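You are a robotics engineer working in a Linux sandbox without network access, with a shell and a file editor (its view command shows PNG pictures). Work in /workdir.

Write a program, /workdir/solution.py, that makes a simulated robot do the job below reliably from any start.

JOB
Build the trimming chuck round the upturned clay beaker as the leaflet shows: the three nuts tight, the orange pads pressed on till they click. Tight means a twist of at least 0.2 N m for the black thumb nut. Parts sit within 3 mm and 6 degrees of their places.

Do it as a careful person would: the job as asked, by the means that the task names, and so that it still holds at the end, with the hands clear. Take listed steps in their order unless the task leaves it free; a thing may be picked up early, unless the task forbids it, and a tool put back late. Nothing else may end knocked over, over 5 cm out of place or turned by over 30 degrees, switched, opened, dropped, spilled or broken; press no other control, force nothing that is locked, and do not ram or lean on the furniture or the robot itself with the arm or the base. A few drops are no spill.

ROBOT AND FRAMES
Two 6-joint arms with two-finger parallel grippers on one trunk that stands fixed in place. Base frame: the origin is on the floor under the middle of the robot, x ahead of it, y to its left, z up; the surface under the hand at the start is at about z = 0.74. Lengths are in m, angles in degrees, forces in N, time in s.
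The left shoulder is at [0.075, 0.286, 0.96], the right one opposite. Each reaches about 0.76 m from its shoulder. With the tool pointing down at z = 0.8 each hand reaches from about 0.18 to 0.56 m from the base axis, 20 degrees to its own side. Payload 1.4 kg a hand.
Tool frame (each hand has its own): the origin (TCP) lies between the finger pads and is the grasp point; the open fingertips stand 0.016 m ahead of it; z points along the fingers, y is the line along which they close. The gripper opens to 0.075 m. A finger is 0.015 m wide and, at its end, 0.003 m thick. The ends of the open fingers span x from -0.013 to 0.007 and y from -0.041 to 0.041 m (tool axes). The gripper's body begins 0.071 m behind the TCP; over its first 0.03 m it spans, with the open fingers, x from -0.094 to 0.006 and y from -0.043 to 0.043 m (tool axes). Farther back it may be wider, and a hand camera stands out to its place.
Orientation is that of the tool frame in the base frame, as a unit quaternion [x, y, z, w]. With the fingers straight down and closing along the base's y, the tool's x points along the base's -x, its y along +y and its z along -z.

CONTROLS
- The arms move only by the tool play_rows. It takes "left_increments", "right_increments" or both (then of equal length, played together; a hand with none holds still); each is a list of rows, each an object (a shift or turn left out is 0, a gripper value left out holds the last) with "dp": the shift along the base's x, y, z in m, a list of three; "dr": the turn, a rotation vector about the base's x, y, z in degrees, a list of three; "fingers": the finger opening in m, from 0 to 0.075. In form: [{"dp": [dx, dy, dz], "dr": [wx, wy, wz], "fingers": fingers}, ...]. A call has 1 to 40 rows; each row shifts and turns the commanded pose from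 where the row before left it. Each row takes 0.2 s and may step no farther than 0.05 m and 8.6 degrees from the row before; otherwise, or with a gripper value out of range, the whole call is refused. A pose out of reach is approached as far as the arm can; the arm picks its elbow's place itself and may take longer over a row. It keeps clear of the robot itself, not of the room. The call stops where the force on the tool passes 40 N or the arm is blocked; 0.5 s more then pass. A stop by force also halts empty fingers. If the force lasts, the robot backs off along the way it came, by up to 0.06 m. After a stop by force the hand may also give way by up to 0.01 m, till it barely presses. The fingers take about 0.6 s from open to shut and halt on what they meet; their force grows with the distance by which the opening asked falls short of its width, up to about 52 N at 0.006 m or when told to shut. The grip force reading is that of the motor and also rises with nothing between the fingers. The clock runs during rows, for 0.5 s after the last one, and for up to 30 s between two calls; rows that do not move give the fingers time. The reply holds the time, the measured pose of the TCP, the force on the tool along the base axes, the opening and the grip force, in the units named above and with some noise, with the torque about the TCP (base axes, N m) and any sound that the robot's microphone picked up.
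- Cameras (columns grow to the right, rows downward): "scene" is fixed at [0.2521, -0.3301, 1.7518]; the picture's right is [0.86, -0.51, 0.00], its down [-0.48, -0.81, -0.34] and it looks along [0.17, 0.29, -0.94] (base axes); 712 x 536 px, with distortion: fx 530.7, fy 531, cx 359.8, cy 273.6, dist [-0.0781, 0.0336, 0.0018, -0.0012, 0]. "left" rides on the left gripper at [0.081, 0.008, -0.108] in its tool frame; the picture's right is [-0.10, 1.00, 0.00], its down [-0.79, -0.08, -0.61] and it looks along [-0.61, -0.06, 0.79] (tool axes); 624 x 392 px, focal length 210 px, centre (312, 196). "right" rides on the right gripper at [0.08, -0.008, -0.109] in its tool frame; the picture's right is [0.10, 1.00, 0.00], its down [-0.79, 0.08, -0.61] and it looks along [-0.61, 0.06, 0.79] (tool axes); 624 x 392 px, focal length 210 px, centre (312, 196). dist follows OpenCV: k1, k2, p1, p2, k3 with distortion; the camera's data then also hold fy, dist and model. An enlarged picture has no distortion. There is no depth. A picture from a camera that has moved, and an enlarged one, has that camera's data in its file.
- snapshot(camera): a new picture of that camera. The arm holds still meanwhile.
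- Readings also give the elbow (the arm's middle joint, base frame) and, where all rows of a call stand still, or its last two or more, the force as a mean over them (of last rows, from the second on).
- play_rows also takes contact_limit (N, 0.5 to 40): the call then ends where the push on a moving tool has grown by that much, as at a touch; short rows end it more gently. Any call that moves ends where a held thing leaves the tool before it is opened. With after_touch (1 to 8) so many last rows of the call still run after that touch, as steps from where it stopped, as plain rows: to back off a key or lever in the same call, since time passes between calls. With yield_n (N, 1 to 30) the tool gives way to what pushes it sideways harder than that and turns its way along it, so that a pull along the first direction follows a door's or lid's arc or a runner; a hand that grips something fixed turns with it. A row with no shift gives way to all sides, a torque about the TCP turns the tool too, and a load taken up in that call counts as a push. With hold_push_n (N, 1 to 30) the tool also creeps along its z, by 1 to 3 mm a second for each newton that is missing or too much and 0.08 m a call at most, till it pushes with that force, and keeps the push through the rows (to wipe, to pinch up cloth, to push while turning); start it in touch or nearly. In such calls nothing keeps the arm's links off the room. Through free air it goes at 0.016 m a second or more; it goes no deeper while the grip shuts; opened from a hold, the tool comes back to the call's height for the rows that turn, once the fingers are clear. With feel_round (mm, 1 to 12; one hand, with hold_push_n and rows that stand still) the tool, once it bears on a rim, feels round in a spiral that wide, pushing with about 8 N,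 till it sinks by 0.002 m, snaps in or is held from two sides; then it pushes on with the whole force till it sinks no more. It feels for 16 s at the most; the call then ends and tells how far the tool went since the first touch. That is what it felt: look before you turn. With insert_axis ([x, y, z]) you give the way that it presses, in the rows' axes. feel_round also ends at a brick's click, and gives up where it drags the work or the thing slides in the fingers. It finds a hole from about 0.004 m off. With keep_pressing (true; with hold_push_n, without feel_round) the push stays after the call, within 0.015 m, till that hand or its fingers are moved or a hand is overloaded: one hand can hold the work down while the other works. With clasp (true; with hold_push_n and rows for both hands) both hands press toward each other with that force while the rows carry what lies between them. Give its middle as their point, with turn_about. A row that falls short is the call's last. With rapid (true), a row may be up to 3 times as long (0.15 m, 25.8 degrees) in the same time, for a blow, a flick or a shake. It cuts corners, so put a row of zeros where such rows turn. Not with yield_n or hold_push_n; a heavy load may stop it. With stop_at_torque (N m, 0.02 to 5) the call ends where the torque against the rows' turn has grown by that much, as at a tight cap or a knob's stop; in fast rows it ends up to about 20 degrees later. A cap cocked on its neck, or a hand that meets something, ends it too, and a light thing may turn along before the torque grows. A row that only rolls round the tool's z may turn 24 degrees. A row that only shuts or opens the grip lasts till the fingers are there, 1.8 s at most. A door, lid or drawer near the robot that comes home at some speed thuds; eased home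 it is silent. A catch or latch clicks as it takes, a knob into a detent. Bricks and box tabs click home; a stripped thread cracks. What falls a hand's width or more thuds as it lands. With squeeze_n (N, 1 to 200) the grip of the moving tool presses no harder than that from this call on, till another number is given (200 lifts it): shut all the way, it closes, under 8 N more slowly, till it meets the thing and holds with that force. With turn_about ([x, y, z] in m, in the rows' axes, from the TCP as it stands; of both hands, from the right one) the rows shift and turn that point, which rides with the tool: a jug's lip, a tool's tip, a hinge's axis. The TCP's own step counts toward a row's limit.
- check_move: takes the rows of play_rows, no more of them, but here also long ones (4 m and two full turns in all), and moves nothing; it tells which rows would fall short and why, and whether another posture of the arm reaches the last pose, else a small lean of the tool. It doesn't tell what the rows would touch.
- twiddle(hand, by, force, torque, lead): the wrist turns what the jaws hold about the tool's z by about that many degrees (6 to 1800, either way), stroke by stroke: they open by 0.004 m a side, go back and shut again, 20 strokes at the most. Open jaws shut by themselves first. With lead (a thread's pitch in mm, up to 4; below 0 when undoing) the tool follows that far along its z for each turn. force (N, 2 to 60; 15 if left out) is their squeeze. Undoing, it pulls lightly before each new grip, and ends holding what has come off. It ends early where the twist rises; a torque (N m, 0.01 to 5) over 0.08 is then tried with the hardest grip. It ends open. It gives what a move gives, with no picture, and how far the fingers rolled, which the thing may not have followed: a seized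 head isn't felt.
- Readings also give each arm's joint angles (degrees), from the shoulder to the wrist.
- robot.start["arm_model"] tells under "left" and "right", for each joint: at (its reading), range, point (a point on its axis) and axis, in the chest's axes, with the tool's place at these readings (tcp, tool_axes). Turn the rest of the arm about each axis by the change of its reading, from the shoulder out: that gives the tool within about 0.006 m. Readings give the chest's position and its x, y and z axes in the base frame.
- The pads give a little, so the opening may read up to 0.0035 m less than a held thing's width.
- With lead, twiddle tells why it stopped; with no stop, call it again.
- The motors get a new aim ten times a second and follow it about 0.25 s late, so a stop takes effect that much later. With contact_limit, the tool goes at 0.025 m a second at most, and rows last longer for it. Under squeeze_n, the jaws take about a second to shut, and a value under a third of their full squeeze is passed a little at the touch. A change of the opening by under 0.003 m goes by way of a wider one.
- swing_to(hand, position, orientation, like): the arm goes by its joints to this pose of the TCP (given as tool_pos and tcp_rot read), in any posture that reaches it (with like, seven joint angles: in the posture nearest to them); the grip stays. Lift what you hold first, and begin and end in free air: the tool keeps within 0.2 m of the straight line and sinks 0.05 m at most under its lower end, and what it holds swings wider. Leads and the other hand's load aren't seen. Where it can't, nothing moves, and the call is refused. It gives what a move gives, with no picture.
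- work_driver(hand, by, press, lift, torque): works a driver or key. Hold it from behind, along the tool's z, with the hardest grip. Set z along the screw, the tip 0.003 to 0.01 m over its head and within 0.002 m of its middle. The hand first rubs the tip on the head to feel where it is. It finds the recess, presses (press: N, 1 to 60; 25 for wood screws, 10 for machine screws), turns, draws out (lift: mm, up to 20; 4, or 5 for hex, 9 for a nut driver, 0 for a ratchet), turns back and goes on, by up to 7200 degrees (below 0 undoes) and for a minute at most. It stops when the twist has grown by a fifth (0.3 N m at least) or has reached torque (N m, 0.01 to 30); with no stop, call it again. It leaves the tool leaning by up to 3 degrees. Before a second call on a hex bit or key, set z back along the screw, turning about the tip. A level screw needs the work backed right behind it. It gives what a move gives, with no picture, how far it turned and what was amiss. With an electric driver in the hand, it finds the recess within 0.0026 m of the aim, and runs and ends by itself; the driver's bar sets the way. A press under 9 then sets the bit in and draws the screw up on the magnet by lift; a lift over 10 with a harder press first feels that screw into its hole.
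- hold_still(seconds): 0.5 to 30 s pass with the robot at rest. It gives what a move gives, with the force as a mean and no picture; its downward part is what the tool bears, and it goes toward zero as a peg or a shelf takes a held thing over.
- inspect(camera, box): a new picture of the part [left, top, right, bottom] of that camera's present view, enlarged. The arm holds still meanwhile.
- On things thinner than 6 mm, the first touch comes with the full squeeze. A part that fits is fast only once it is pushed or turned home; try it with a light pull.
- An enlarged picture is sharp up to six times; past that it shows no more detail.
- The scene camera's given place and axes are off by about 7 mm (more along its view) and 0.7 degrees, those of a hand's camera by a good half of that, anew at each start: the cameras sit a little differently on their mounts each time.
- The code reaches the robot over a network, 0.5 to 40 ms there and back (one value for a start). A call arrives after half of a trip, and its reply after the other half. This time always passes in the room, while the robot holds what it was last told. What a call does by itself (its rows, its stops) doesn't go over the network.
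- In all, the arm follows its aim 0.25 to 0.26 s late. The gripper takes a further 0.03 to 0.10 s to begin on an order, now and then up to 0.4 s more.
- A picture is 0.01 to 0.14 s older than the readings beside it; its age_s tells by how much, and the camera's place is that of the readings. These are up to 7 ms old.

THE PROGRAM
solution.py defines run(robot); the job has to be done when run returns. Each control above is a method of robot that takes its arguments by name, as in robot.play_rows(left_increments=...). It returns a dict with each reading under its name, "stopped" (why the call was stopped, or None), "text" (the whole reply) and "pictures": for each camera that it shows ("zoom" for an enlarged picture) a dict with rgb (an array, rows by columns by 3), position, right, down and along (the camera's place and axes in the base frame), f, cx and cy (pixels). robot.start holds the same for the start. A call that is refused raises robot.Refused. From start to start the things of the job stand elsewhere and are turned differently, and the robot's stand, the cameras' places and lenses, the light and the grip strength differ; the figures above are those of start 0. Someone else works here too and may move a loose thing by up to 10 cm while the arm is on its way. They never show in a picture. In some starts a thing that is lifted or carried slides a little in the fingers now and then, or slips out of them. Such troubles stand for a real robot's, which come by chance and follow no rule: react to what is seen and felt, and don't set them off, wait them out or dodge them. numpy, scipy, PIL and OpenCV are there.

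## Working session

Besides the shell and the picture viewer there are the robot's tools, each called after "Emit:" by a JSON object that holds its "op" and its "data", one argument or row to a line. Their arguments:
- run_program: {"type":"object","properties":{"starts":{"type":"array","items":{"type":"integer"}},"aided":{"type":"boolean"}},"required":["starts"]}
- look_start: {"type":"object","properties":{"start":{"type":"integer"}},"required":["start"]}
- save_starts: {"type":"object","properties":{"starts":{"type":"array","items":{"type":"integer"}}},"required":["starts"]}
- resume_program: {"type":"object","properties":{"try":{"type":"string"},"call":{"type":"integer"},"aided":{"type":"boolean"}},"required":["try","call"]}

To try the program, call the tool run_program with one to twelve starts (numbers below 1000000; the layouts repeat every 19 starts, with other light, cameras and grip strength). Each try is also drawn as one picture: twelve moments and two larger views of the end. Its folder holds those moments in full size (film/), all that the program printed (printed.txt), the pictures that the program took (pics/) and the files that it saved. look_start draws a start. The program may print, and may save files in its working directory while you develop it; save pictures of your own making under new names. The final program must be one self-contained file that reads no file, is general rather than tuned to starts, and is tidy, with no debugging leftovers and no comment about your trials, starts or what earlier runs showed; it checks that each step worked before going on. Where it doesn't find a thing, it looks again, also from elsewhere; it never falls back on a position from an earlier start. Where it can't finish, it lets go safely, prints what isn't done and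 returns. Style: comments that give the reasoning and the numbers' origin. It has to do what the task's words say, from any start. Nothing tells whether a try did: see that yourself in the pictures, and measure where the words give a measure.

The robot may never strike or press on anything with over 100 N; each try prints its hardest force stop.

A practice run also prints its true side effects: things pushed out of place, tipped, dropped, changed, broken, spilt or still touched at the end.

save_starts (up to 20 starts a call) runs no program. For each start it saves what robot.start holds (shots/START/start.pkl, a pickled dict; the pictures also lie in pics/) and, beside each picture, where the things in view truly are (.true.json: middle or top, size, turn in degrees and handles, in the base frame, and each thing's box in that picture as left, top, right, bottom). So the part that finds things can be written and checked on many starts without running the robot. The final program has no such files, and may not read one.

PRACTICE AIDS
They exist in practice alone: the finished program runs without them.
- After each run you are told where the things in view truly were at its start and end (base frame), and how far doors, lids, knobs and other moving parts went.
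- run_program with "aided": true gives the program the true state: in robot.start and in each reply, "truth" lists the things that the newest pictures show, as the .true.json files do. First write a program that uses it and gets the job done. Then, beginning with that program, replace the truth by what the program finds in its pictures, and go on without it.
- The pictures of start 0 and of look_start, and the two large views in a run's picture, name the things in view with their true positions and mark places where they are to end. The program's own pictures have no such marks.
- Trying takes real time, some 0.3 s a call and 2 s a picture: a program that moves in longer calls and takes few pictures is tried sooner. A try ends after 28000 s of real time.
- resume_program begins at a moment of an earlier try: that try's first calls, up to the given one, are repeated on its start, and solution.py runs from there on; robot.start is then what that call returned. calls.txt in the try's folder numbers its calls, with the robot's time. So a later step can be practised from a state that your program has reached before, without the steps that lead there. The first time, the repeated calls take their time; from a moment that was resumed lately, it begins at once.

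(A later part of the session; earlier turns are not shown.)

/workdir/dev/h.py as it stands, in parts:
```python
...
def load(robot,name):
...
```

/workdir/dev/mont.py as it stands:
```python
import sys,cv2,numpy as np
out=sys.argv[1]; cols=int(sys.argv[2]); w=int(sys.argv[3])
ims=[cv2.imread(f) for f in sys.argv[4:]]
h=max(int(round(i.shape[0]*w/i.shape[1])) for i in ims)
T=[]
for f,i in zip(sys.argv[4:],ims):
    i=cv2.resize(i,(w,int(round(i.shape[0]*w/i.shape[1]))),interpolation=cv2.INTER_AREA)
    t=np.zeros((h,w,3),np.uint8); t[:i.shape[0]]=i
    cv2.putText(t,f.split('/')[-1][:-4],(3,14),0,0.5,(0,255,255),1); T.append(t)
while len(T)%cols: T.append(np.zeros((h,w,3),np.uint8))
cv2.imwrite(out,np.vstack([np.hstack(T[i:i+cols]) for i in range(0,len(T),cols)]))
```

View /workdir/runs/049_start200/film.png

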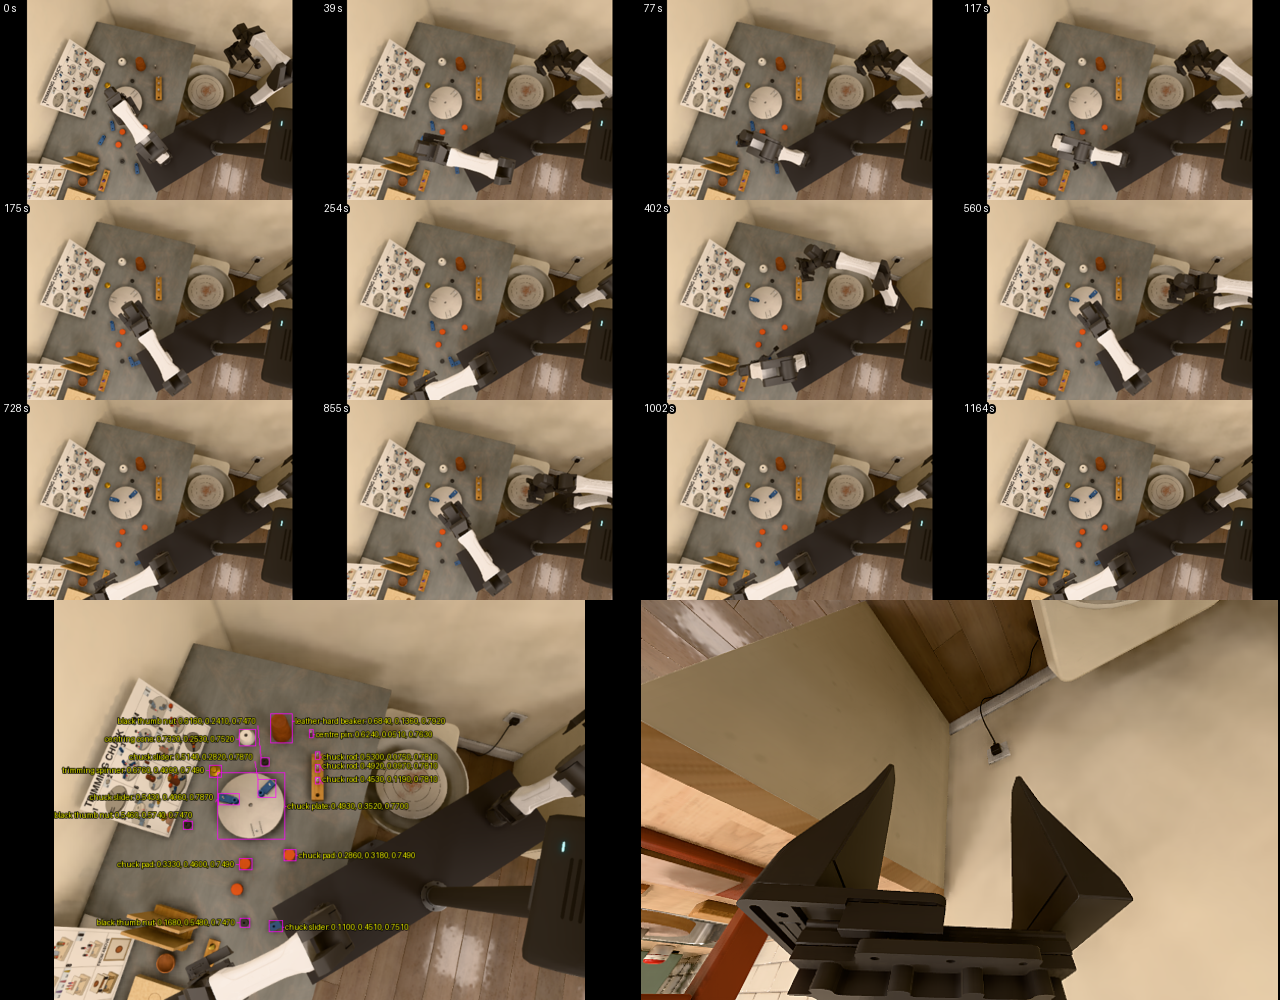

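View /workdir/runs/049_start202/film.png

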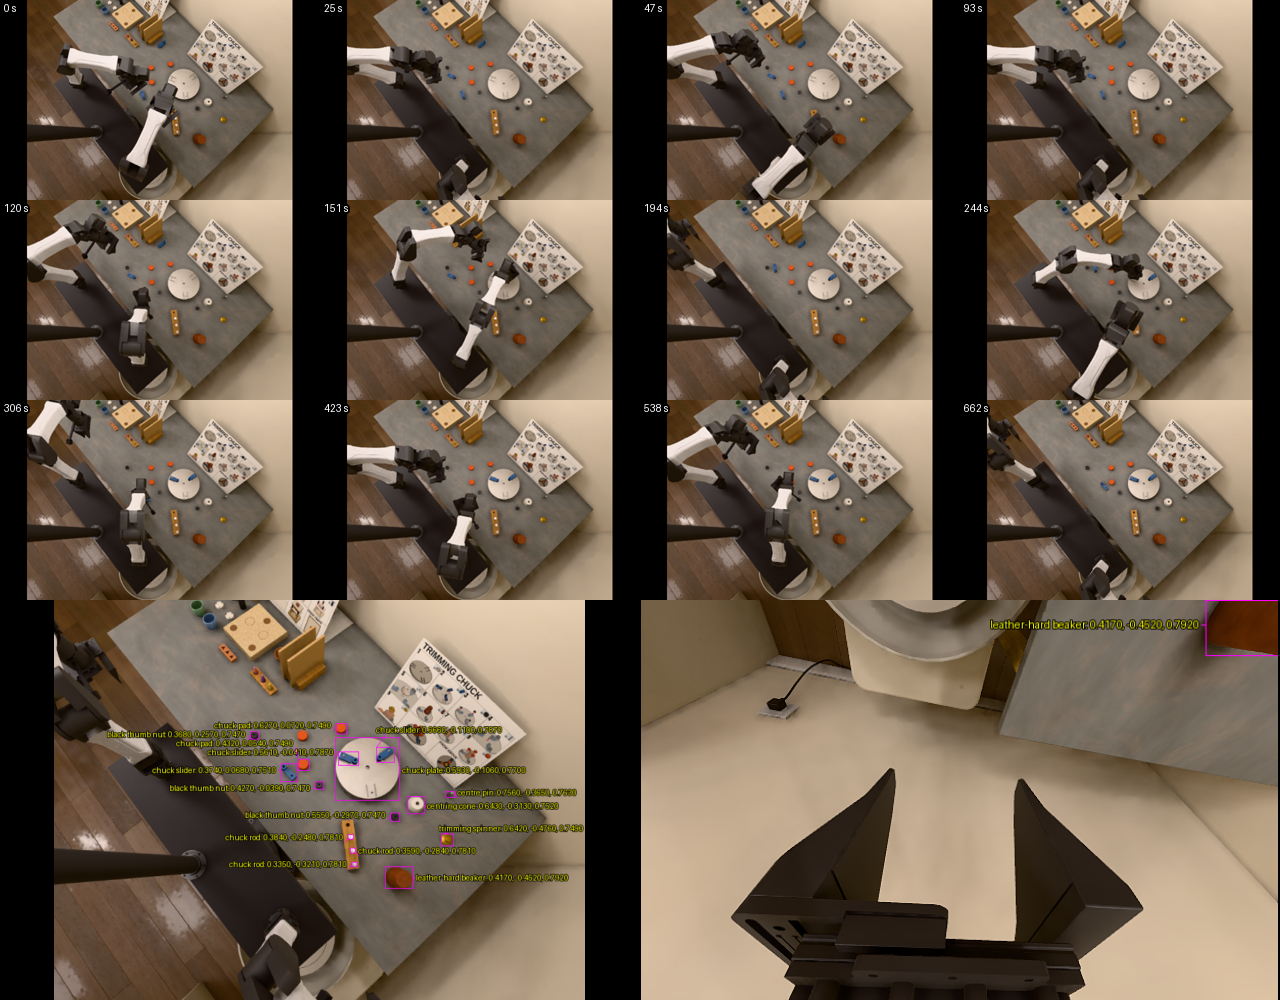

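```bash
cd /workdir && ls runs/049_start200 | head; ls runs/049_start200/pics | wc -l; head -5 runs/049_start200/calls.txt; cat dev/stub_full.py; cat dev/rp.py
```

```text
calls.txt
film
film.png
pics
printed.txt
solution.py
1300
1 3.7 s play_rows
2 7.3 s play_rows
3 7.4 s inspect
4 8.6 s inspect
5 9.2 s inspect
import sys; sys.path.insert(0,'/workdir/dev')
from h2 import *
def run(robot):
    whole(start(robot))
"""offline replay of a run from a saved state, on its recorded pictures"""
from h import *
import h
h.KEEP=False
class Desync(BaseException): pass
class Tape:
    Refused=KeyError
    def __init__(s,run,n):
        s.dir=f'/workdir/runs/{run}'; s.n=n; s.start=None; s.H=None
        s.calls={int(l.split()[0]):l.split()[3] for l in open(s.dir+'/calls.txt') if l[0].isdigit()}
        f=sorted(int(os.path.basename(x).split('_')[0]) for x in glob.glob(s.dir+'/pics/*_zoom.json')); s.file=dict(zip([k for k,v in s.calls.items() if v=='inspect'],f))
    def step(s,kind):
        s.n+=1
        if s.calls.get(s.n)!=kind: raise Desync(f'{s.n}: wanted {kind}')
    def pic(s,n,rgb=True):
        n=s.file[n]; d=json.load(open(f'{s.dir}/pics/{n:03d}_zoom.json')); d['rgb']=cv2.imread(f'{s.dir}/pics/{n:03d}_zoom.png')[...,::-1] if rgb else np.zeros((4,4,3),np.uint8); return d
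    def inspect(s,camera,box):
        s.step('inspect'); return {'pictures':{'zoom':s.pic(s.n)}}
    def play_rows(s,**a):
        s.step('play_rows'); side='left' if 'left_increments' in a else 'right'; arm=s.H.arms[side=='right']; pose=arm.command
        w=arm.opening
        for r in a[side+'_increments']:
            pose=nudged(pose,np.r_[r['dp'],np.array(r['dr'])*DEG]); w=r.get('fingers',w)
        if w==0: w=GRIPS[(arm.held or s.H.last_move.thing).kind][0]*MM
        n=s.n+1
        while s.calls.get(n)=='inspect':
            p=Picture(s.pic(n,False)).given@inverse(arm.given_mount)
            if norm(p[:3,3]-pose[:3,3])<0.03: pose=p; break
            n+=1
        return {side+'_gripper_width':w,side+'_ft_force':[0,0,0],side+'_ft_torque':[0,0,0],side+'_tool_pos':pose[:3,3],side+'_tcp_rot':Rotation.from_matrix(pose[:3,:3]).as_quat(),'text':'','stopped':None}
def replay(run,n):
    os.makedirs('/workdir/tmp/rp',exist_ok=True); os.chdir('/workdir/tmp/rp')
    T=Tape(run,n); H=load(T,f's_{run}_{n}'); T.H=H; return H
```

```bash
cd /workdir && cp dev/stub_full.py solution.py && cat dev/h2.py && cat dev/h.py | head -80 && cat dev/ctx.sh
```

```text
"""dev runner: real Job with logging"""
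from h import *
import h, traceback
h.KEEP=False
def start(robot):
    robot=Count(robot); H=Job(robot); instrument(H); watch(H); return H
def watch(H):
    import lib
    find=Overview.find
    if not hasattr(Overview,'_w'):
        Overview._w=1
        def f(s,kind,*a,**k):
            n=len(s.eyes.things); find(s,kind,*a,**k)
            if s.log: print(f'  find[{s.name}]',kind,[(float(q),*map(float,p),*['lying']*int(l),*['no']*(not ok)) for q,p,l,ok in s.log[:4]])
        Overview.find=f
        sv=Hands.survey
        def g(s):
            sv(s); n=s.robot.n
            rel=s.relief().layers[0].reshape(Relief.CELLS)
            cv2.imwrite(f'M{n:04d}.png',cv2.applyColorMap(((rel-TABLE)/0.2*255).clip(0,255).astype(np.uint8),cv2.COLORMAP_JET)[130:620,130:830][::-1,::-1])
            print('MISSING',{k:n-sum(t.kind==k for t in s.things) for k,n in KIT.items() if sum(t.kind==k for t in s.things)<n},'cal',[show6(gap(a.mount,a.given_mount))[:3] for a in s.arms])
        Hands.survey=g
        ns=Job.next_seat
        def nx(s):
            seat=ns(s); print('=====',seat,'call',s.robot.n,'t',s.robot.t)
            if seat: save(s,f's_{tag()}_{s.robot.n}')
            return seat
        Job.next_seat=nx
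def tag(): return os.path.basename(os.getcwd())

def go(H,fn):
    """run fn, keeping the chatter in log.txt and printing only its tail"""
    import io,contextlib
    with open('log.txt','w',buffering=1) as f, contextlib.redirect_stdout(f):
        try: fn()
        except BaseException: traceback.print_exc(file=f)
    L=open('log.txt').read().split('\n')
    print('\n'.join(l[:170] for l in L if l.startswith('!!')))
    print('\n'.join(l[:170] for l in L[-3:]))

def whole(H,fresh=True):
    def f():
        try:
            if fresh: H.lay_out()
            H.build(); print('BUILT',H.robot.t)
        except H.mishaps as t:
            H.free_hands(); print('GAVE UP',repr(t))
    go(H,f)
"""dev harness: builds state from truth, logs overlays"""
import sys,os,time; sys.path.insert(0,'/workdir/dev')
from lib import *
KIND={'chuck plate':'plate','centre pin':'pin','centring cone':'cone','leather-hard beaker':'beaker','trimming spinner':'spinner','chuck slider':'slider','chuck rod':'rod','black thumb nut':'nut','chuck pad':'pad'}
def from_truth(t):
    k=KIND[t['name']]; x,y,_=t['centre']; yaw=t['yaw']*DEG
    if k=='plate':
        th=Thing(k,upright(x,y,PLATE_FACE,yaw+90*DEG)); th.fitted=True; return th
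    p=upright(x,y,t['foot_top_z'][0],yaw)
    if k=='slider': p=p@frame((-0.0228,0,0))
    return Thing(k,p,STANDING)
class Count:
    def __init__(s,r,n=0): s._r=r; s.n=n; s.start=r.start; s.Refused=r.Refused; s.last=None; s.truth=None; s.t=0
    def __getattr__(s,k):
        f=getattr(s._r,k)
        def g(**a):
            s.n+=1; r=f(**a); s.last=r; s.t=r.get('time_s',s.t)
            if 'truth' in r: s.truth=r['truth']
            return r
        return g
def overlay(eyes,name):
    ims=[draw(list(g.values())) for g in eyes.last[0] if g]
    if ims: tile(ims,2,name+'.jpg')
def extra(text): return [l for l in text.split('\n') if l and not l.startswith(('left_','right_','chest','time_s','truth')) and 'joints allow' not in l]
KEEP=True
def devhands(robot,start,cls=None):
    robot=Count(robot); H=(cls or Hands)(robot)
    H.things+=[from_truth(t) for t in json.load(open(f'/workdir/shots/{start}/pics/000_scene.true.json'))['things'] if t['name'] in KIND]
    instrument(H); return H
def instrument(H):
    robot=H.robot
    study=H.eyes.study
    def st(P,wanted,*a,**k):
        old=[a_.pose for a_ in H.arms]; ot=[t.pose for t in wanted]; sh=study(P,wanted,*a,**k)
        print(f'[{robot.n}] look',{k.kind:v and round(v,2) for k,v in sh.items()},*[f'{a_.side[0]}d{show6(gap(a_.pose,o))}' for a_,o in zip(H.arms,old) if any(p.arm is a_ for p in P)],*[f'{t.kind}d{show6(gap(t.pose,o))}' for t,o in zip(wanted,ot) if t.kind!='plate'])
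        overlay(H.eyes,'L%04d'%robot.n)
        if KEEP: pickle.dump([[(s.picture.rgb,s.picture.f,s.picture.centre,s.camera.pose,t.kind,id(t),s.thing.pose,[([c.points for c in b[0]],b[1],b[2]) for b in s.blockers()]) for t,s in g.items()] for g in H.eyes.last[0]],open('K%04d.pkl'%robot.n,'wb'))
        return sh
    H.eyes.study=st
def save(H,name):
    mis=H.__dict__.pop('mishaps',None); r=H.robot; st=H.eyes.__dict__.pop('study',None); last=H.eyes.__dict__.pop('last',None)
    class P(pickle.Pickler):
        def persistent_id(s,o): return 'robot' if o is r else None
    P(open(f'/workdir/tmp/{name}.pkl','wb')).dump((H,r.n)); H.eyes.study=st; H.eyes.last=last; H.mishaps=mis; print('SAVED',name,'at call',r.n)
def load(robot,name):
    robot=Count(robot)
    class U(pickle.Unpickler):
        def persistent_load(s,i): return robot
    H,robot.n=U(open(f'/workdir/tmp/{name}.pkl','rb')).load(); instrument(H)
    for t in H.things: t.shape=SHAPES[t.kind]
    for k,v in dict(dropped=[],last_move=None,failed=[]).items(): H.__dict__.setdefault(k,v)
    for a in H.arms: a.outward=1 if a.side=='left' else -1
    H.eyes.__dict__.setdefault('mirages',[]); H.mishaps=Trouble,robot.Refused,ValueError,cv2.error
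    return H
def rep(arm,tag,text=''):
    print(f'[{arm.robot.n}]',tag,'lag',show6(gap(arm.reading,arm.command)),'F',arm.force,'T',arm.torque,'w',arm.opening,extra(text))
grep -v -E "^SAVED|^MISSING" /workdir/runs/$1/log.txt | grep -m${3:-3} -B${2:-6} "^!!" | sed -E 's/ +/ /g' | cut -c1-165
```

Emit:
{"op": "run_program", "data": {
  "starts": [200,202],
  "aided": false
}}

```text
start 200: the program ran to its end; ended at 1077 s after 1223 calls; force stops 0; side effects: none; picture: runs/050_start200/film.png
truly, at the start (base frame, m): chuck plate middle [0.493, 0.352, 0.77], turned -43.0 degrees; centre pin middle [0.624, 0.051, 0.763], turned 36.0 degrees; centring cone middle [0.785, 0.238, 0.752], turned 75.0 degrees; leather-hard beaker middle [0.684, 0.136, 0.792], turned -94.0 degrees; trimming spinner middle [0.676, 0.409, 0.749], turned 126.0 degrees; chuck slider middle [0.084, 0.486, 0.751], turned 159.0 degrees; chuck rod middle [0.453, 0.119, 0.781], turned -29.0 degrees; chuck slider middle [0.353, 0.603, 0.751], turned 121.0 degrees; chuck rod middle [0.492, 0.097, 0.781], turned -29.0 degrees; chuck slider middle [0.402, 0.501, 0.751], turned 162.0 degrees; chuck rod middle [0.53, 0.075, 0.781], turned -29.0 degrees; black thumb nut middle [0.616, 0.241, 0.747], turned -163.0 degrees; chuck pad middle [0.286, 0.318, 0.749], turned -84.0 degrees; black thumb nut middle [0.168, 0.548, 0.747], turned -152.0 degrees; chuck pad middle [0.333, 0.46, 0.749], turned 63.0 degrees; black thumb nut middle [0.546, 0.574, 0.747], turned 117.0 degrees
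truly, at the end (base frame, m): chuck plate middle [0.493, 0.352, 0.77], turned -43.0 degrees; centre pin middle [0.624, 0.051, 0.763], turned 36.0 degrees; centring cone middle [0.785, 0.238, 0.752], turned 75.0 degrees; leather-hard beaker middle [0.684, 0.136, 0.792], turned -94.0 degrees; trimming spinner middle [0.676, 0.409, 0.749], turned 126.0 degrees; chuck slider middle [0.084, 0.486, 0.751], turned 159.0 degrees; chuck rod middle [0.453, 0.119, 0.781], turned -29.0 degrees; chuck slider middle [0.514, 0.282, 0.787], turned -73.0 degrees; chuck rod middle [0.492, 0.097, 0.781], turned -29.0 degrees; chuck slider middle [0.543, 0.406, 0.787], turned 47.0 degrees; chuck rod middle [0.53, 0.075, 0.781], turned -29.0 degrees; black thumb nut middle [0.616, 0.241, 0.747], turned -163.0 degrees; chuck pad middle [0.286, 0.318, 0.749], turned -84.0 degrees; black thumb nut middle [0.168, 0.548, 0.747], turned -152.0 degrees; chuck pad middle [0.333, 0.46, 0.749], turned 63.0 degrees; black thumb nut middle [0.546, 0.574, 0.747], turned 117.0 degrees
!! clearing the way: the left arm finds no clear way
!! clearing the way: the slider is where no hand can take it
!! clearing the way: the slider is where no hand can take it
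!! slider 1: the slider is not where it should be
!! slider 2: no loose slider is to be seen
!! slider 2: no loose slider is to be seen
!! slider 2: no loose slider is to be seen
!! slider 2: no loose slider is to be seen
!! slider 2: no loose slider is to be seen
!! slider 2: no loose slider is to be seen
!! slider 2: no loose slider is to be seen
GAVE UP Trouble('slider 2: no loose slider is to be seen')

start 202: the program ran to its end; ended at 355 s after 439 calls; force stops 0; side effects: none; picture: runs/050_start202/film.png
truly, at the start (base frame, m): chuck plate middle [0.593, -0.106, 0.77], turned -94.0 degrees; centre pin middle [0.756, -0.365, 0.763], turned 96.0 degrees; centring cone middle [0.643, -0.313, 0.752], turned -16.0 degrees; leather-hard beaker middle [0.417, -0.452, 0.792], turned -7.0 degrees; trimming spinner middle [0.642, -0.476, 0.749], turned 17.0 degrees; chuck slider middle [0.685, 0.236, 0.751], turned -179.0 degrees; chuck rod middle [0.384, -0.248, 0.781], turned -124.0 degrees; chuck slider middle [0.324, 0.023, 0.751], turned 74.0 degrees; chuck rod middle [0.359, -0.284, 0.781], turned -124.0 degrees; chuck slider middle [0.352, 0.183, 0.751], turned 112.0 degrees; chuck rod middle [0.335, -0.321, 0.781], turned -124.0 degrees; black thumb nut middle [0.555, -0.297, 0.747], turned -134.0 degrees; chuck pad middle [0.432, 0.054, 0.749], turned 123.0 degrees; black thumb nut middle [0.427, -0.039, 0.747], turned 103.0 degrees; chuck pad middle [0.627, 0.072, 0.749], turned -81.0 degrees; black thumb nut middle [0.368, 0.257, 0.747], turned 0.0 degrees
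truly, at the end (base frame, m): chuck plate middle [0.593, -0.106, 0.77], turned -94.0 degrees; centre pin middle [0.756, -0.365, 0.763], turned 96.0 degrees; centring cone middle [0.643, -0.313, 0.752], turned -16.0 degrees; leather-hard beaker middle [0.417, -0.452, 0.792], turned -7.0 degrees; trimming spinner middle [0.642, -0.476, 0.749], turned 17.0 degrees; chuck slider middle [0.685, 0.236, 0.751], turned -179.0 degrees; chuck rod middle [0.384, -0.248, 0.781], turned -124.0 degrees; chuck slider middle [0.364, 0.117, 0.751], turned 58.0 degrees; chuck rod middle [0.359, -0.284, 0.781], turned -124.0 degrees; chuck slider middle [0.352, 0.183, 0.751], turned 112.0 degrees; chuck rod middle [0.335, -0.321, 0.781], turned -124.0 degrees; black thumb nut middle [0.555, -0.297, 0.747], turned -134.0 degrees; chuck pad middle [0.432, 0.054, 0.749], turned 123.0 degrees; black thumb nut middle [0.427, -0.039, 0.747], turned 103.0 degrees; chuck pad middle [0.627, 0.072, 0.749], turned -81.0 degrees; black thumb nut middle [0.368, 0.257, 0.747], turned 0.0 degrees
!! slider 3: the slider was not between the fingers
!! slider 3: the slider was not between the fingers
!! slider 3: the slider was not between the fingers
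!! note stopped in row 1 (right hand): the held thing left the tool; the commanded pose is now the measured one
!! slider 3: the slider was not between the fingers
!! slider 3: the slider was not between the fingers
!! slider 3: the slider was not between the fingers
!! slider 3: the slider was not between the fingers
GAVE UP Trouble('slider 3: the slider was not between the fingers')
```

```bash
cd /workdir && cp tmp/solution_v2.py solution.py; sh dev/ctx.sh 050_start202 8 3; echo; grep -v "^SAVED" runs/050_start200/log.txt | cut -c1-170 | head -70
```

```text
[100] look {'spinner': 0.9} spinnerd[0. 0. 0. 0. 0. 0.]
[101] look {'nut': 0.9} nutd[0. 0. 0. 0. 0. 0.]
[102] look {'pin': 0.85} pind[0. 0. 0. 0. 0. 0.]
[103] look {'beaker': 0.98} beakerd[0. 0. 0. 0. 0. 0.]
plan slider 2.02 right 36 80 5 (0, 0) [0.3 0.01 0.74] [ 0.63 -0.1 0.78]
[106] look {'slider': 0.49} rd[-10.87 11.25 -0.04 1.04 -0.35 1.03] sliderd[ 1.03 -0.63 0. -0. 0. 0.28]
[108] look {'slider': 0.71} rd[-1.27 4.12 -4.45 -2.26 -1.28 -0.97] sliderd[ 0.94 -2.14 0.16 0.14 0.04 0.11]
[110] look {'slider': 0.8} rd[ 0.01 0.91 -0.68 -0.33 -0.32 -0.21] sliderd[-0.02 -1.15 0.03 0.04 0.03 -0.28]
!! slider 3: the slider was not between the fingers
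--
[166] look {'spinner': 0.89} spinnerd[0. 0. 0. 0. 0. 0.]
[167] look {'nut': 0.91} nutd[0. 0. 0. 0. 0. 0.]
[168] look {'nut': 0.94} nutd[0. 0. 0. 0. 0. 0.]
[169] look {'pin': 0.84} pind[0. 0. 0. 0. 0. 0.]
plan slider 3.32 right 39 105 10 (0, 0) [0.31 0.02 0.74] [ 0.63 -0.1 0.78]
[171] look {'slider': 0.87} rd[-1.65 0.86 -0.67 -0.35 0.18 -0.26] sliderd[ 3.41 -2.26 0.01 0.01 -0. 0.4 ]
[173] look {'slider': 0.82} rd[-0.28 0.44 0.04 -0.11 0.01 -0. ] sliderd[ 0.54 -0.9 -0. 0.01 -0. -0.2 ]
[175] look {'slider': 0.78} rd[-0.08 -0.03 -0.02 -0.06 -0.04 -0.04] sliderd[0.14 0.04 0. 0.01 0.01 0.11]
!! slider 3: the slider was not between the fingers
--
[230] look {'spinner': 0.89} spinnerd[0. 0. 0. 0. 0. 0.]
[231] look {'nut': 0.91} nutd[0. 0. 0. 0. 0. 0.]
[232] look {'nut': 0.89} nutd[0. 0. 0. 0. 0. 0.]
[233] look {'pin': 0.84} pind[0. 0. 0. 0. 0. 0.]
plan slider 3.92 right 54 90 -20 (0, 0) [0.31 0.04 0.74] [ 0.63 -0.1 0.78]
[235] look {'slider': 0.91} rd[-0.2 0.88 1.62 -0.39 -0.89 0.28] sliderd[ 1.88 -2.8 -0.03 0.03 0.04 0.36]
[237] look {'slider': 0.83} rd[-0.07 0.19 0.62 -0.29 -0.38 0.07] sliderd[ 0.13 -0.4 -0.03 0.05 0.04 0.07]
[239] look {'slider': 0.78} rd[ 0.13 -0.12 0.54 -0.17 -0.06 -0.03] sliderd[-0.37 0.33 -0.04 0.03 0.01 0.09]
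!! slider 3: the slider was not between the fingers

  find[scene] plate [(0.76, 0.497, 0.348)]
[6] look {'plate': 0.7}
[7] look {'plate': 0.7}
  find[scene] rack [(0.88, 0.474, 0.103)]
  find[scene] rod [(0.8, 0.456, 0.113), (0.78, 0.495, 0.092), (0.73, 0.533, 0.07)]
  find[scene] beaker [(0.9, 0.687, 0.13)]
  find[scene] cone [(0.88, 0.789, 0.232)]
  find[scene] slider [(0.88, 0.358, 0.602), (0.83, 0.407, 0.499)]
  find[scene] pad [(0.99, 0.338, 0.459), (0.98, 0.289, 0.316), (0.98, 0.277, 0.52)]
  find[scene] spinner [(0.96, 0.681, 0.404)]
  find[scene] nut [(0.93, 0.553, 0.571), (0.89, 0.172, 0.548), (0.88, 0.62, 0.235)]
  find[scene] pin [(0.66, 0.626, 0.045)]
  find[scene] slider [(0.81, 0.087, 0.486)]
[47] look {'plate': 0.83} ld[ 2.27  3.45 -2.8   0.13  1.61  0.61]
[51] look {'plate': 0.79} rd[-19.2    5.73  -1.58  -1.5    1.54  -3.55]
MISSING {} cal [array([-5.84,  0.8 ,  6.12]), array([-8.54,  3.68,  8.81])]
push slider [0.11 0.48 0.74] 8.3 0 75 [55.  0.  0.]
plan slider 7.06 left 12 70 20  (0, 0) [0.37 0.58 0.74] [0.34 0.6  0.74]
[59] look {'slider': 0.89} ld[ 4.08 -3.58 -1.13  0.01  0.36 -0.09] sliderd[-3.26  6.29  0.01 -0.01 -0.   -2.59]
[61] look {'slider': 0.88} ld[ 0.86 -0.51 -0.37  0.03  0.13 -0.02] sliderd[-1.01  0.78  0.02 -0.   -0.01  0.  ]
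[63] look {'slider': 0.86} ld[-0.    0.04 -0.06  0.04 -0.11  0.  ] sliderd[-0.04  0.11  0.01 -0.    0.02 -0.04]
[66] look {'slider': 0.91} ld[0. 0. 0. 0. 0. 0.] sliderd[-1.22 -0.14 23.53  0.59 -1.23 -0.74]
[68] look {'slider': 0.87} ld[0. 0. 0. 0. 0. 0.] sliderd[-24.59  10.19   5.93  -0.07   0.84 -46.62]
[76] look {'slider': 0.88} ld[-0.09 -0.12 -1.04 -0.01  0.14 -0.  ] sliderd[ 0.3   0.2   0.02 -0.   -0.01  0.03]
plan slider 5.18 left 54 65 -95  (0, 0) [0.34 0.6  0.74] [0.08 0.49 0.81]
[78] look {'slider': 0.85} ld[ 1.38 -0.24 -0.97 -0.79 -0.58  0.04] sliderd[-0.82 -0.11  0.01  0.04  0.02  0.88]
[80] look {'slider': 0.85} ld[ 0.17 -0.13 -0.21 -0.54 -0.53  0.05] sliderd[ 0.23  0.04  0.01  0.06  0.04 -0.01]
[82] look {'slider': 0.81} ld[-0.32  0.07  0.2  -0.22 -0.19  0.01] sliderd[ 0.56 -0.28 -0.01  0.03  0.02  0.07]
[86] look {'slider': 0.84} ld[0. 0. 0. 0. 0. 0.] sliderd[-2.06  1.03 23.54 -0.08 -0.08  0.1 ]
!! clearing the way: the left arm finds no clear way
[90] look {'slider': 0.8} ld[0. 0. 0. 0. 0. 0.] sliderd[ -0.92  -1.13   6.07  -0.07   0.03 -21.58]
[98] look {'slider': 0.89} ld[ 0.36 -0.46 -1.36 -0.95 -0.19  0.06] sliderd[-0.45 -0.84  0.02  0.04  0.01  0.42]
  find[scene] rack [(0.88, 0.474, 0.103)]
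  find[scene] rod [(0.85, 0.456, 0.113), (0.81, 0.495, 0.091), (0.76, 0.533, 0.069)]
  find[scene] beaker [(0.88, 0.687, 0.13)]
  find[scene] cone [(0.88, 0.789, 0.231)]
  find[scene] slider [(0.89, 0.359, 0.617), (0.85, 0.407, 0.499), (0.55, 0.087, 0.486, 'no')]
  find[scene] pad [(0.99, 0.337, 0.458), (0.98, 0.277, 0.52), (0.96, 0.289, 0.316)]
  find[scene] spinner [(0.96, 0.681, 0.404)]
  find[scene] nut [(0.93, 0.62, 0.235), (0.9, 0.553, 0.571), (0.9, 0.172, 0.548)]
  find[scene] pin [(0.68, 0.626, 0.045)]
  find[scene] slider [(0.82, 0.087, 0.486)]
[134] look {'plate': 0.82} ld[ 0.92  0.58  0.53  0.45 -0.08 -0.56]
[136] look {'plate': 0.79} rd[-1.09  0.17  0.65 -0.08 -0.16 -0.14]
MISSING {} cal [array([-5.84,  0.8 ,  6.12]), array([-8.54,  3.68,  8.81])]
!! clearing the way: the slider is where no hand can take it
  find[scene] rack [(0.89, 0.474, 0.103)]
  find[scene] rod [(0.84, 0.456, 0.113), (0.83, 0.495, 0.091), (0.75, 0.533, 0.069)]
  find[scene] beaker [(0.91, 0.687, 0.13)]
  find[scene] cone [(0.87, 0.789, 0.231)]
  find[scene] slider [(0.9, 0.359, 0.617), (0.84, 0.407, 0.499), (0.44, 0.086, 0.486, 'no')]
  find[scene] pad [(0.99, 0.337, 0.459), (0.97, 0.289, 0.316), (0.97, 0.277, 0.52)]
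  find[scene] spinner [(0.97, 0.681, 0.404)]
  find[scene] nut [(0.96, 0.62, 0.235), (0.9, 0.171, 0.548), (0.88, 0.553, 0.571)]
  find[scene] pin [(0.69, 0.626, 0.045)]
  find[scene] slider [(0.63, 0.086, 0.486, 'no')]
[180] look {'plate': 0.83} ld[ 0.5   0.21 -0.02  0.28 -0.06 -0.36]
[182] look {'plate': 0.81} rd[ 0.13 -0.67  0.04 -0.04 -0.13 -0.26]
  find[scene] slider [(0.42, 0.086, 0.486, 'no')]
  find[scene] slider [(0.42, 0.086, 0.486, 'no')]
  find[scene] slider [(0.43, 0.086, 0.486)]
MISSING {} cal [array([-5.84,  0.8 ,  6.12]), array([-8.54,  3.68,  8.81])]
!! clearing the way: the slider is where no hand can take it
  find[scene] rack [(0.88, 0.474, 0.103)]
  find[scene] rod [(0.84, 0.456, 0.113), (0.83, 0.495, 0.091), (0.73, 0.533, 0.069)]
  find[scene] beaker [(0.89, 0.687, 0.13)]
  find[scene] cone [(0.88, 0.789, 0.231)]
  find[scene] slider [(0.89, 0.359, 0.617), (0.83, 0.407, 0.499), (0.32, 0.086, 0.486, 'no')]
  find[scene] pad [(0.99, 0.337, 0.459), (0.98, 0.277, 0.52), (0.98, 0.289, 0.316)]
  find[scene] spinner [(0.95, 0.681, 0.404)]
```

```bash
cd /workdir && grep MISSING runs/050_start202/log.txt | head -3; grep -n -A6 -B3 "held thing left" runs/050_start202/log.txt | cut -c1-200; ls runs/050_start202 | grep L01 | tr '\n' ' '; sed -n 108,118p runs/050_start202/calls.txt; python dev/mont.py tmp/m.png 2 700 runs/050_start202/L0106.jpg runs/050_start202/L0110.jpg runs/050_start202/L0175.jpg runs/050_start202/L0239.jpg
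```

```text
MISSING {} cal [array([-2.09,  0.04,  0.55]), array([-3.52, -0.83,  3.81])]
MISSING {} cal [array([-2.09,  0.04,  0.55]), array([-3.14, -1.32,  3.12])]
MISSING {} cal [array([-2.09,  0.04,  0.55]), array([-3.11, -0.8 ,  3.51])]
92-[237] look {'slider': 0.83} rd[-0.07  0.19  0.62 -0.29 -0.38  0.07] sliderd[ 0.13 -0.4  -0.03  0.05  0.04  0.07]
93-[239] look {'slider': 0.78} rd[ 0.13 -0.12  0.54 -0.17 -0.06 -0.03] sliderd[-0.37  0.33 -0.04  0.03  0.01  0.09]
94-!! slider 3: the slider was not between the fingers
95:!! note stopped in row 1 (right hand): the held thing left the tool; the commanded pose is now the measured one
96-  find[scene] rack [(0.82, 0.354, -0.259)]
97-  find[scene] rod [(0.98, 0.367, -0.241), (0.98, 0.318, -0.314), (0.97, 0.343, -0.277), (0.42, 0.387, -0.205, 'no')]
98-  find[scene] beaker [(0.69, 0.4, -0.446)]
99-  find[scene] cone [(1.0, 0.628, -0.307)]
100-  find[scene] slider [(0.96, 0.338, 0.193), (0.94, 0.326, 0.1), (0.84, 0.673, 0.246)]
101-  find[scene] pad [(0.88, 0.417, 0.063), (0.86, 0.486, 0.149), (0.83, 0.614, 0.08)]
L0100.jpg L0101.jpg L0102.jpg L0103.jpg L0106.jpg L0108.jpg L0110.jpg L0146.jpg L0158.jpg L0159.jpg L0160.jpg L0161.jpg L0162.jpg L0163.jpg L0164.jpg L0165.jpg L0166.jpg L0167.jpg L0168.jpg L0169.jpg L0171.jpg L0173.jpg L0175.jpg 108 69.5 s inspect
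109 70.7 s play_rows
110 70.7 s inspect
111 71.8 s play_rows
112 72.9 s play_rows
113 73.8 s play_rows
114 74.9 s play_rows
115 76.9 s play_rows
116 79.3 s play_rows
117 86.1 s play_rows
118 86.1 s inspect
```

View /workdir/tmp/m.png

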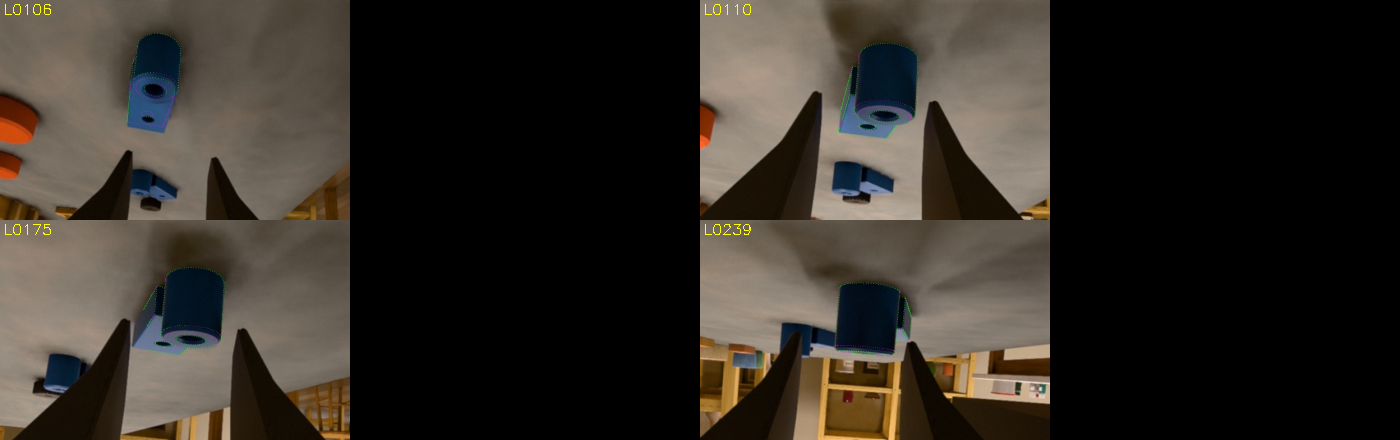

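```bash
cd /workdir && grep -v "^SAVED" runs/050_start202/log.txt | sed -n 1,20p | cut -c1-150; python - <<'E'
import json,glob
for f in sorted(glob.glob('runs/050_start202/pics/*_zoom.json'))[:90]:
    d=json.load(open(f))
    if abs(d['f']-210*624/174)<60 or 700<d['f']<800: print(f,{k:(v if not isinstance(v,list) else [round(x,3) for x in v]) for k,v in d.items() if k in('f','cx','cy','camera','position','box')})
E
cat dev/lib.py; cat dev/cams.py | head -30
```

```text
  find[scene] plate [(0.97, 0.578, -0.098)]
[5] look {'plate': 0.9}
[6] look {'plate': 0.89}
  find[scene] rack [(0.83, 0.354, -0.259)]
  find[scene] rod [(0.99, 0.342, -0.277), (0.98, 0.367, -0.241), (0.98, 0.317, -0.314), (0.45, 0.388, -0.205, 'no')]
  find[scene] beaker [(0.65, 0.4, -0.446, 'no')]
  find[scene] cone [(1.0, 0.628, -0.308)]
  find[scene] slider [(0.94, 0.338, 0.193), (0.92, 0.309, 0.032), (0.85, 0.674, 0.246)]
  find[scene] pad [(0.88, 0.417, 0.063), (0.88, 0.487, 0.15), (0.83, 0.614, 0.08)]
  find[scene] spinner [(0.88, 0.626, -0.47)]
  find[scene] nut [(0.96, 0.539, -0.29), (0.94, 0.412, -0.03), (0.85, 0.354, 0.268)]
  find[scene] pin [(0.71, 0.742, -0.36)]
  find[scene] beaker [(0.65, 0.4, -0.446, 'no')]
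[56] look {'plate': 0.92} ld[-17.25   6.55   0.29   0.37   0.09  -0.4 ]
  find[left] beaker [(0.5, 0.403, -0.447, 'no')]
  find[scene] beaker [(0.51, 0.4, -0.446, 'no')]
  find[left] beaker [(0.42, 0.409, -0.463, 'no')]
  find[scene] beaker [(0.65, 0.4, -0.446)]
MISSING {} cal [array([-2.09,  0.04,  0.55]), array([-3.52, -0.83,  3.81])]
===== slider 3 call 95 t 52.8
runs/050_start202/pics/059_zoom.json {'position': [0.172, 0.224, 1.057], 'f': 749.0, 'cx': 312.0, 'cy': 199.6}
runs/050_start202/pics/063_zoom.json {'position': [0.189, -0.258, 1.055], 'f': 749.0, 'cx': 312.0, 'cy': 199.6}
runs/050_start202/pics/066_zoom.json {'position': [0.189, -0.258, 1.074], 'f': 749.0, 'cx': 312.0, 'cy': 199.6}
runs/050_start202/pics/070_zoom.json {'position': [0.189, -0.258, 1.093], 'f': 749.0, 'cx': 312.0, 'cy': 199.6}
runs/050_start202/pics/076_zoom.json {'position': [0.172, 0.224, 1.057], 'f': 770.0, 'cx': -512.3, 'cy': 600.8}
runs/050_start202/pics/079_zoom.json {'position': [0.213, 0.309, 1.054], 'f': 728.6, 'cx': 1081.6, 'cy': 475.1}
runs/050_start202/pics/118_zoom.json {'position': [0.296, -0.133, 0.827], 'f': 716.4, 'cx': 318.8, 'cy': 317.0}
runs/050_start202/pics/121_zoom.json {'position': [0.302, -0.142, 0.814], 'f': 704.2, 'cx': 320.4, 'cy': 258.0}
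import glob,pickle,json,sys,traceback
for _f in sorted(glob.glob('/workdir/src/*.py')): exec(compile(open(_f).read(),_f,'exec'))
np.set_printoptions(precision=2,suppress=True,linewidth=170)
def loadpic(path):
    d=json.load(open(path.replace('.png','.json'))); d['rgb']=cv2.imread(path)[...,::-1]; return Picture(d)
def draw(sightings,scale=1,img=None):
    p=sightings[0].picture
    im=cv2.resize(p.rgb[...,::-1],None,fx=scale,fy=scale,interpolation=cv2.INTER_CUBIC) if img is None else img
    for s in sightings:
        s.search(4)
        if not s.count: continue
        miss,tr=s.misses(1.0)
        for q,m,t in zip(s.pixels,miss,tr):
            c=(0,255,0) if abs(m)<1.5 and t>0.02 else (255,0,255)
            x,y=((q+0.5)*scale-0.5).round().astype(int)
            im[y:y+1+(scale>1),x:x+1+(scale>1)]=c
    return im
def tile(ims,cols,path):
    h=max(i.shape[0] for i in ims); w=max(i.shape[1] for i in ims)
    T=[np.pad(i,((0,h-i.shape[0]),(0,w-i.shape[1]),(0,0))) for i in ims]
    while len(T)%cols: T.append(np.zeros((h,w,3),np.uint8))
    cv2.imwrite(path,np.vstack([np.hstack(T[i:i+cols]) for i in range(0,len(T),cols)]))
def show6(v): return np.r_[v[:3]*1000,v[3:]/DEG].round(2)
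import glob,json,sys,numpy as np,re
fs=sorted(glob.glob('shots/*/pics/000_scene.json'),key=lambda f:int(f.split('/')[1]))
if len(sys.argv)>1 and sys.argv[1]=='runs': fs=sorted(glob.glob('runs/03[3-9]*/pics/000_scene.json'))
elif len(sys.argv)>1: fs=[f for f in fs if int(f.split('/')[1])>=int(sys.argv[1])]
for f in fs:
    d=json.load(open(f)); a=d['along']
    print(f.split('/')[1],np.round(d['position'],2),'down %.0f az %.0f'%(np.degrees(np.arcsin(-a[2])),np.degrees(np.arctan2(a[1],a[0]))),'f %.0f'%d['f'],'c %.0f %.0f'%(d['cx'],d['cy']),d.get('model',''),np.round(d.get('dist',[0])[:2],2))
```

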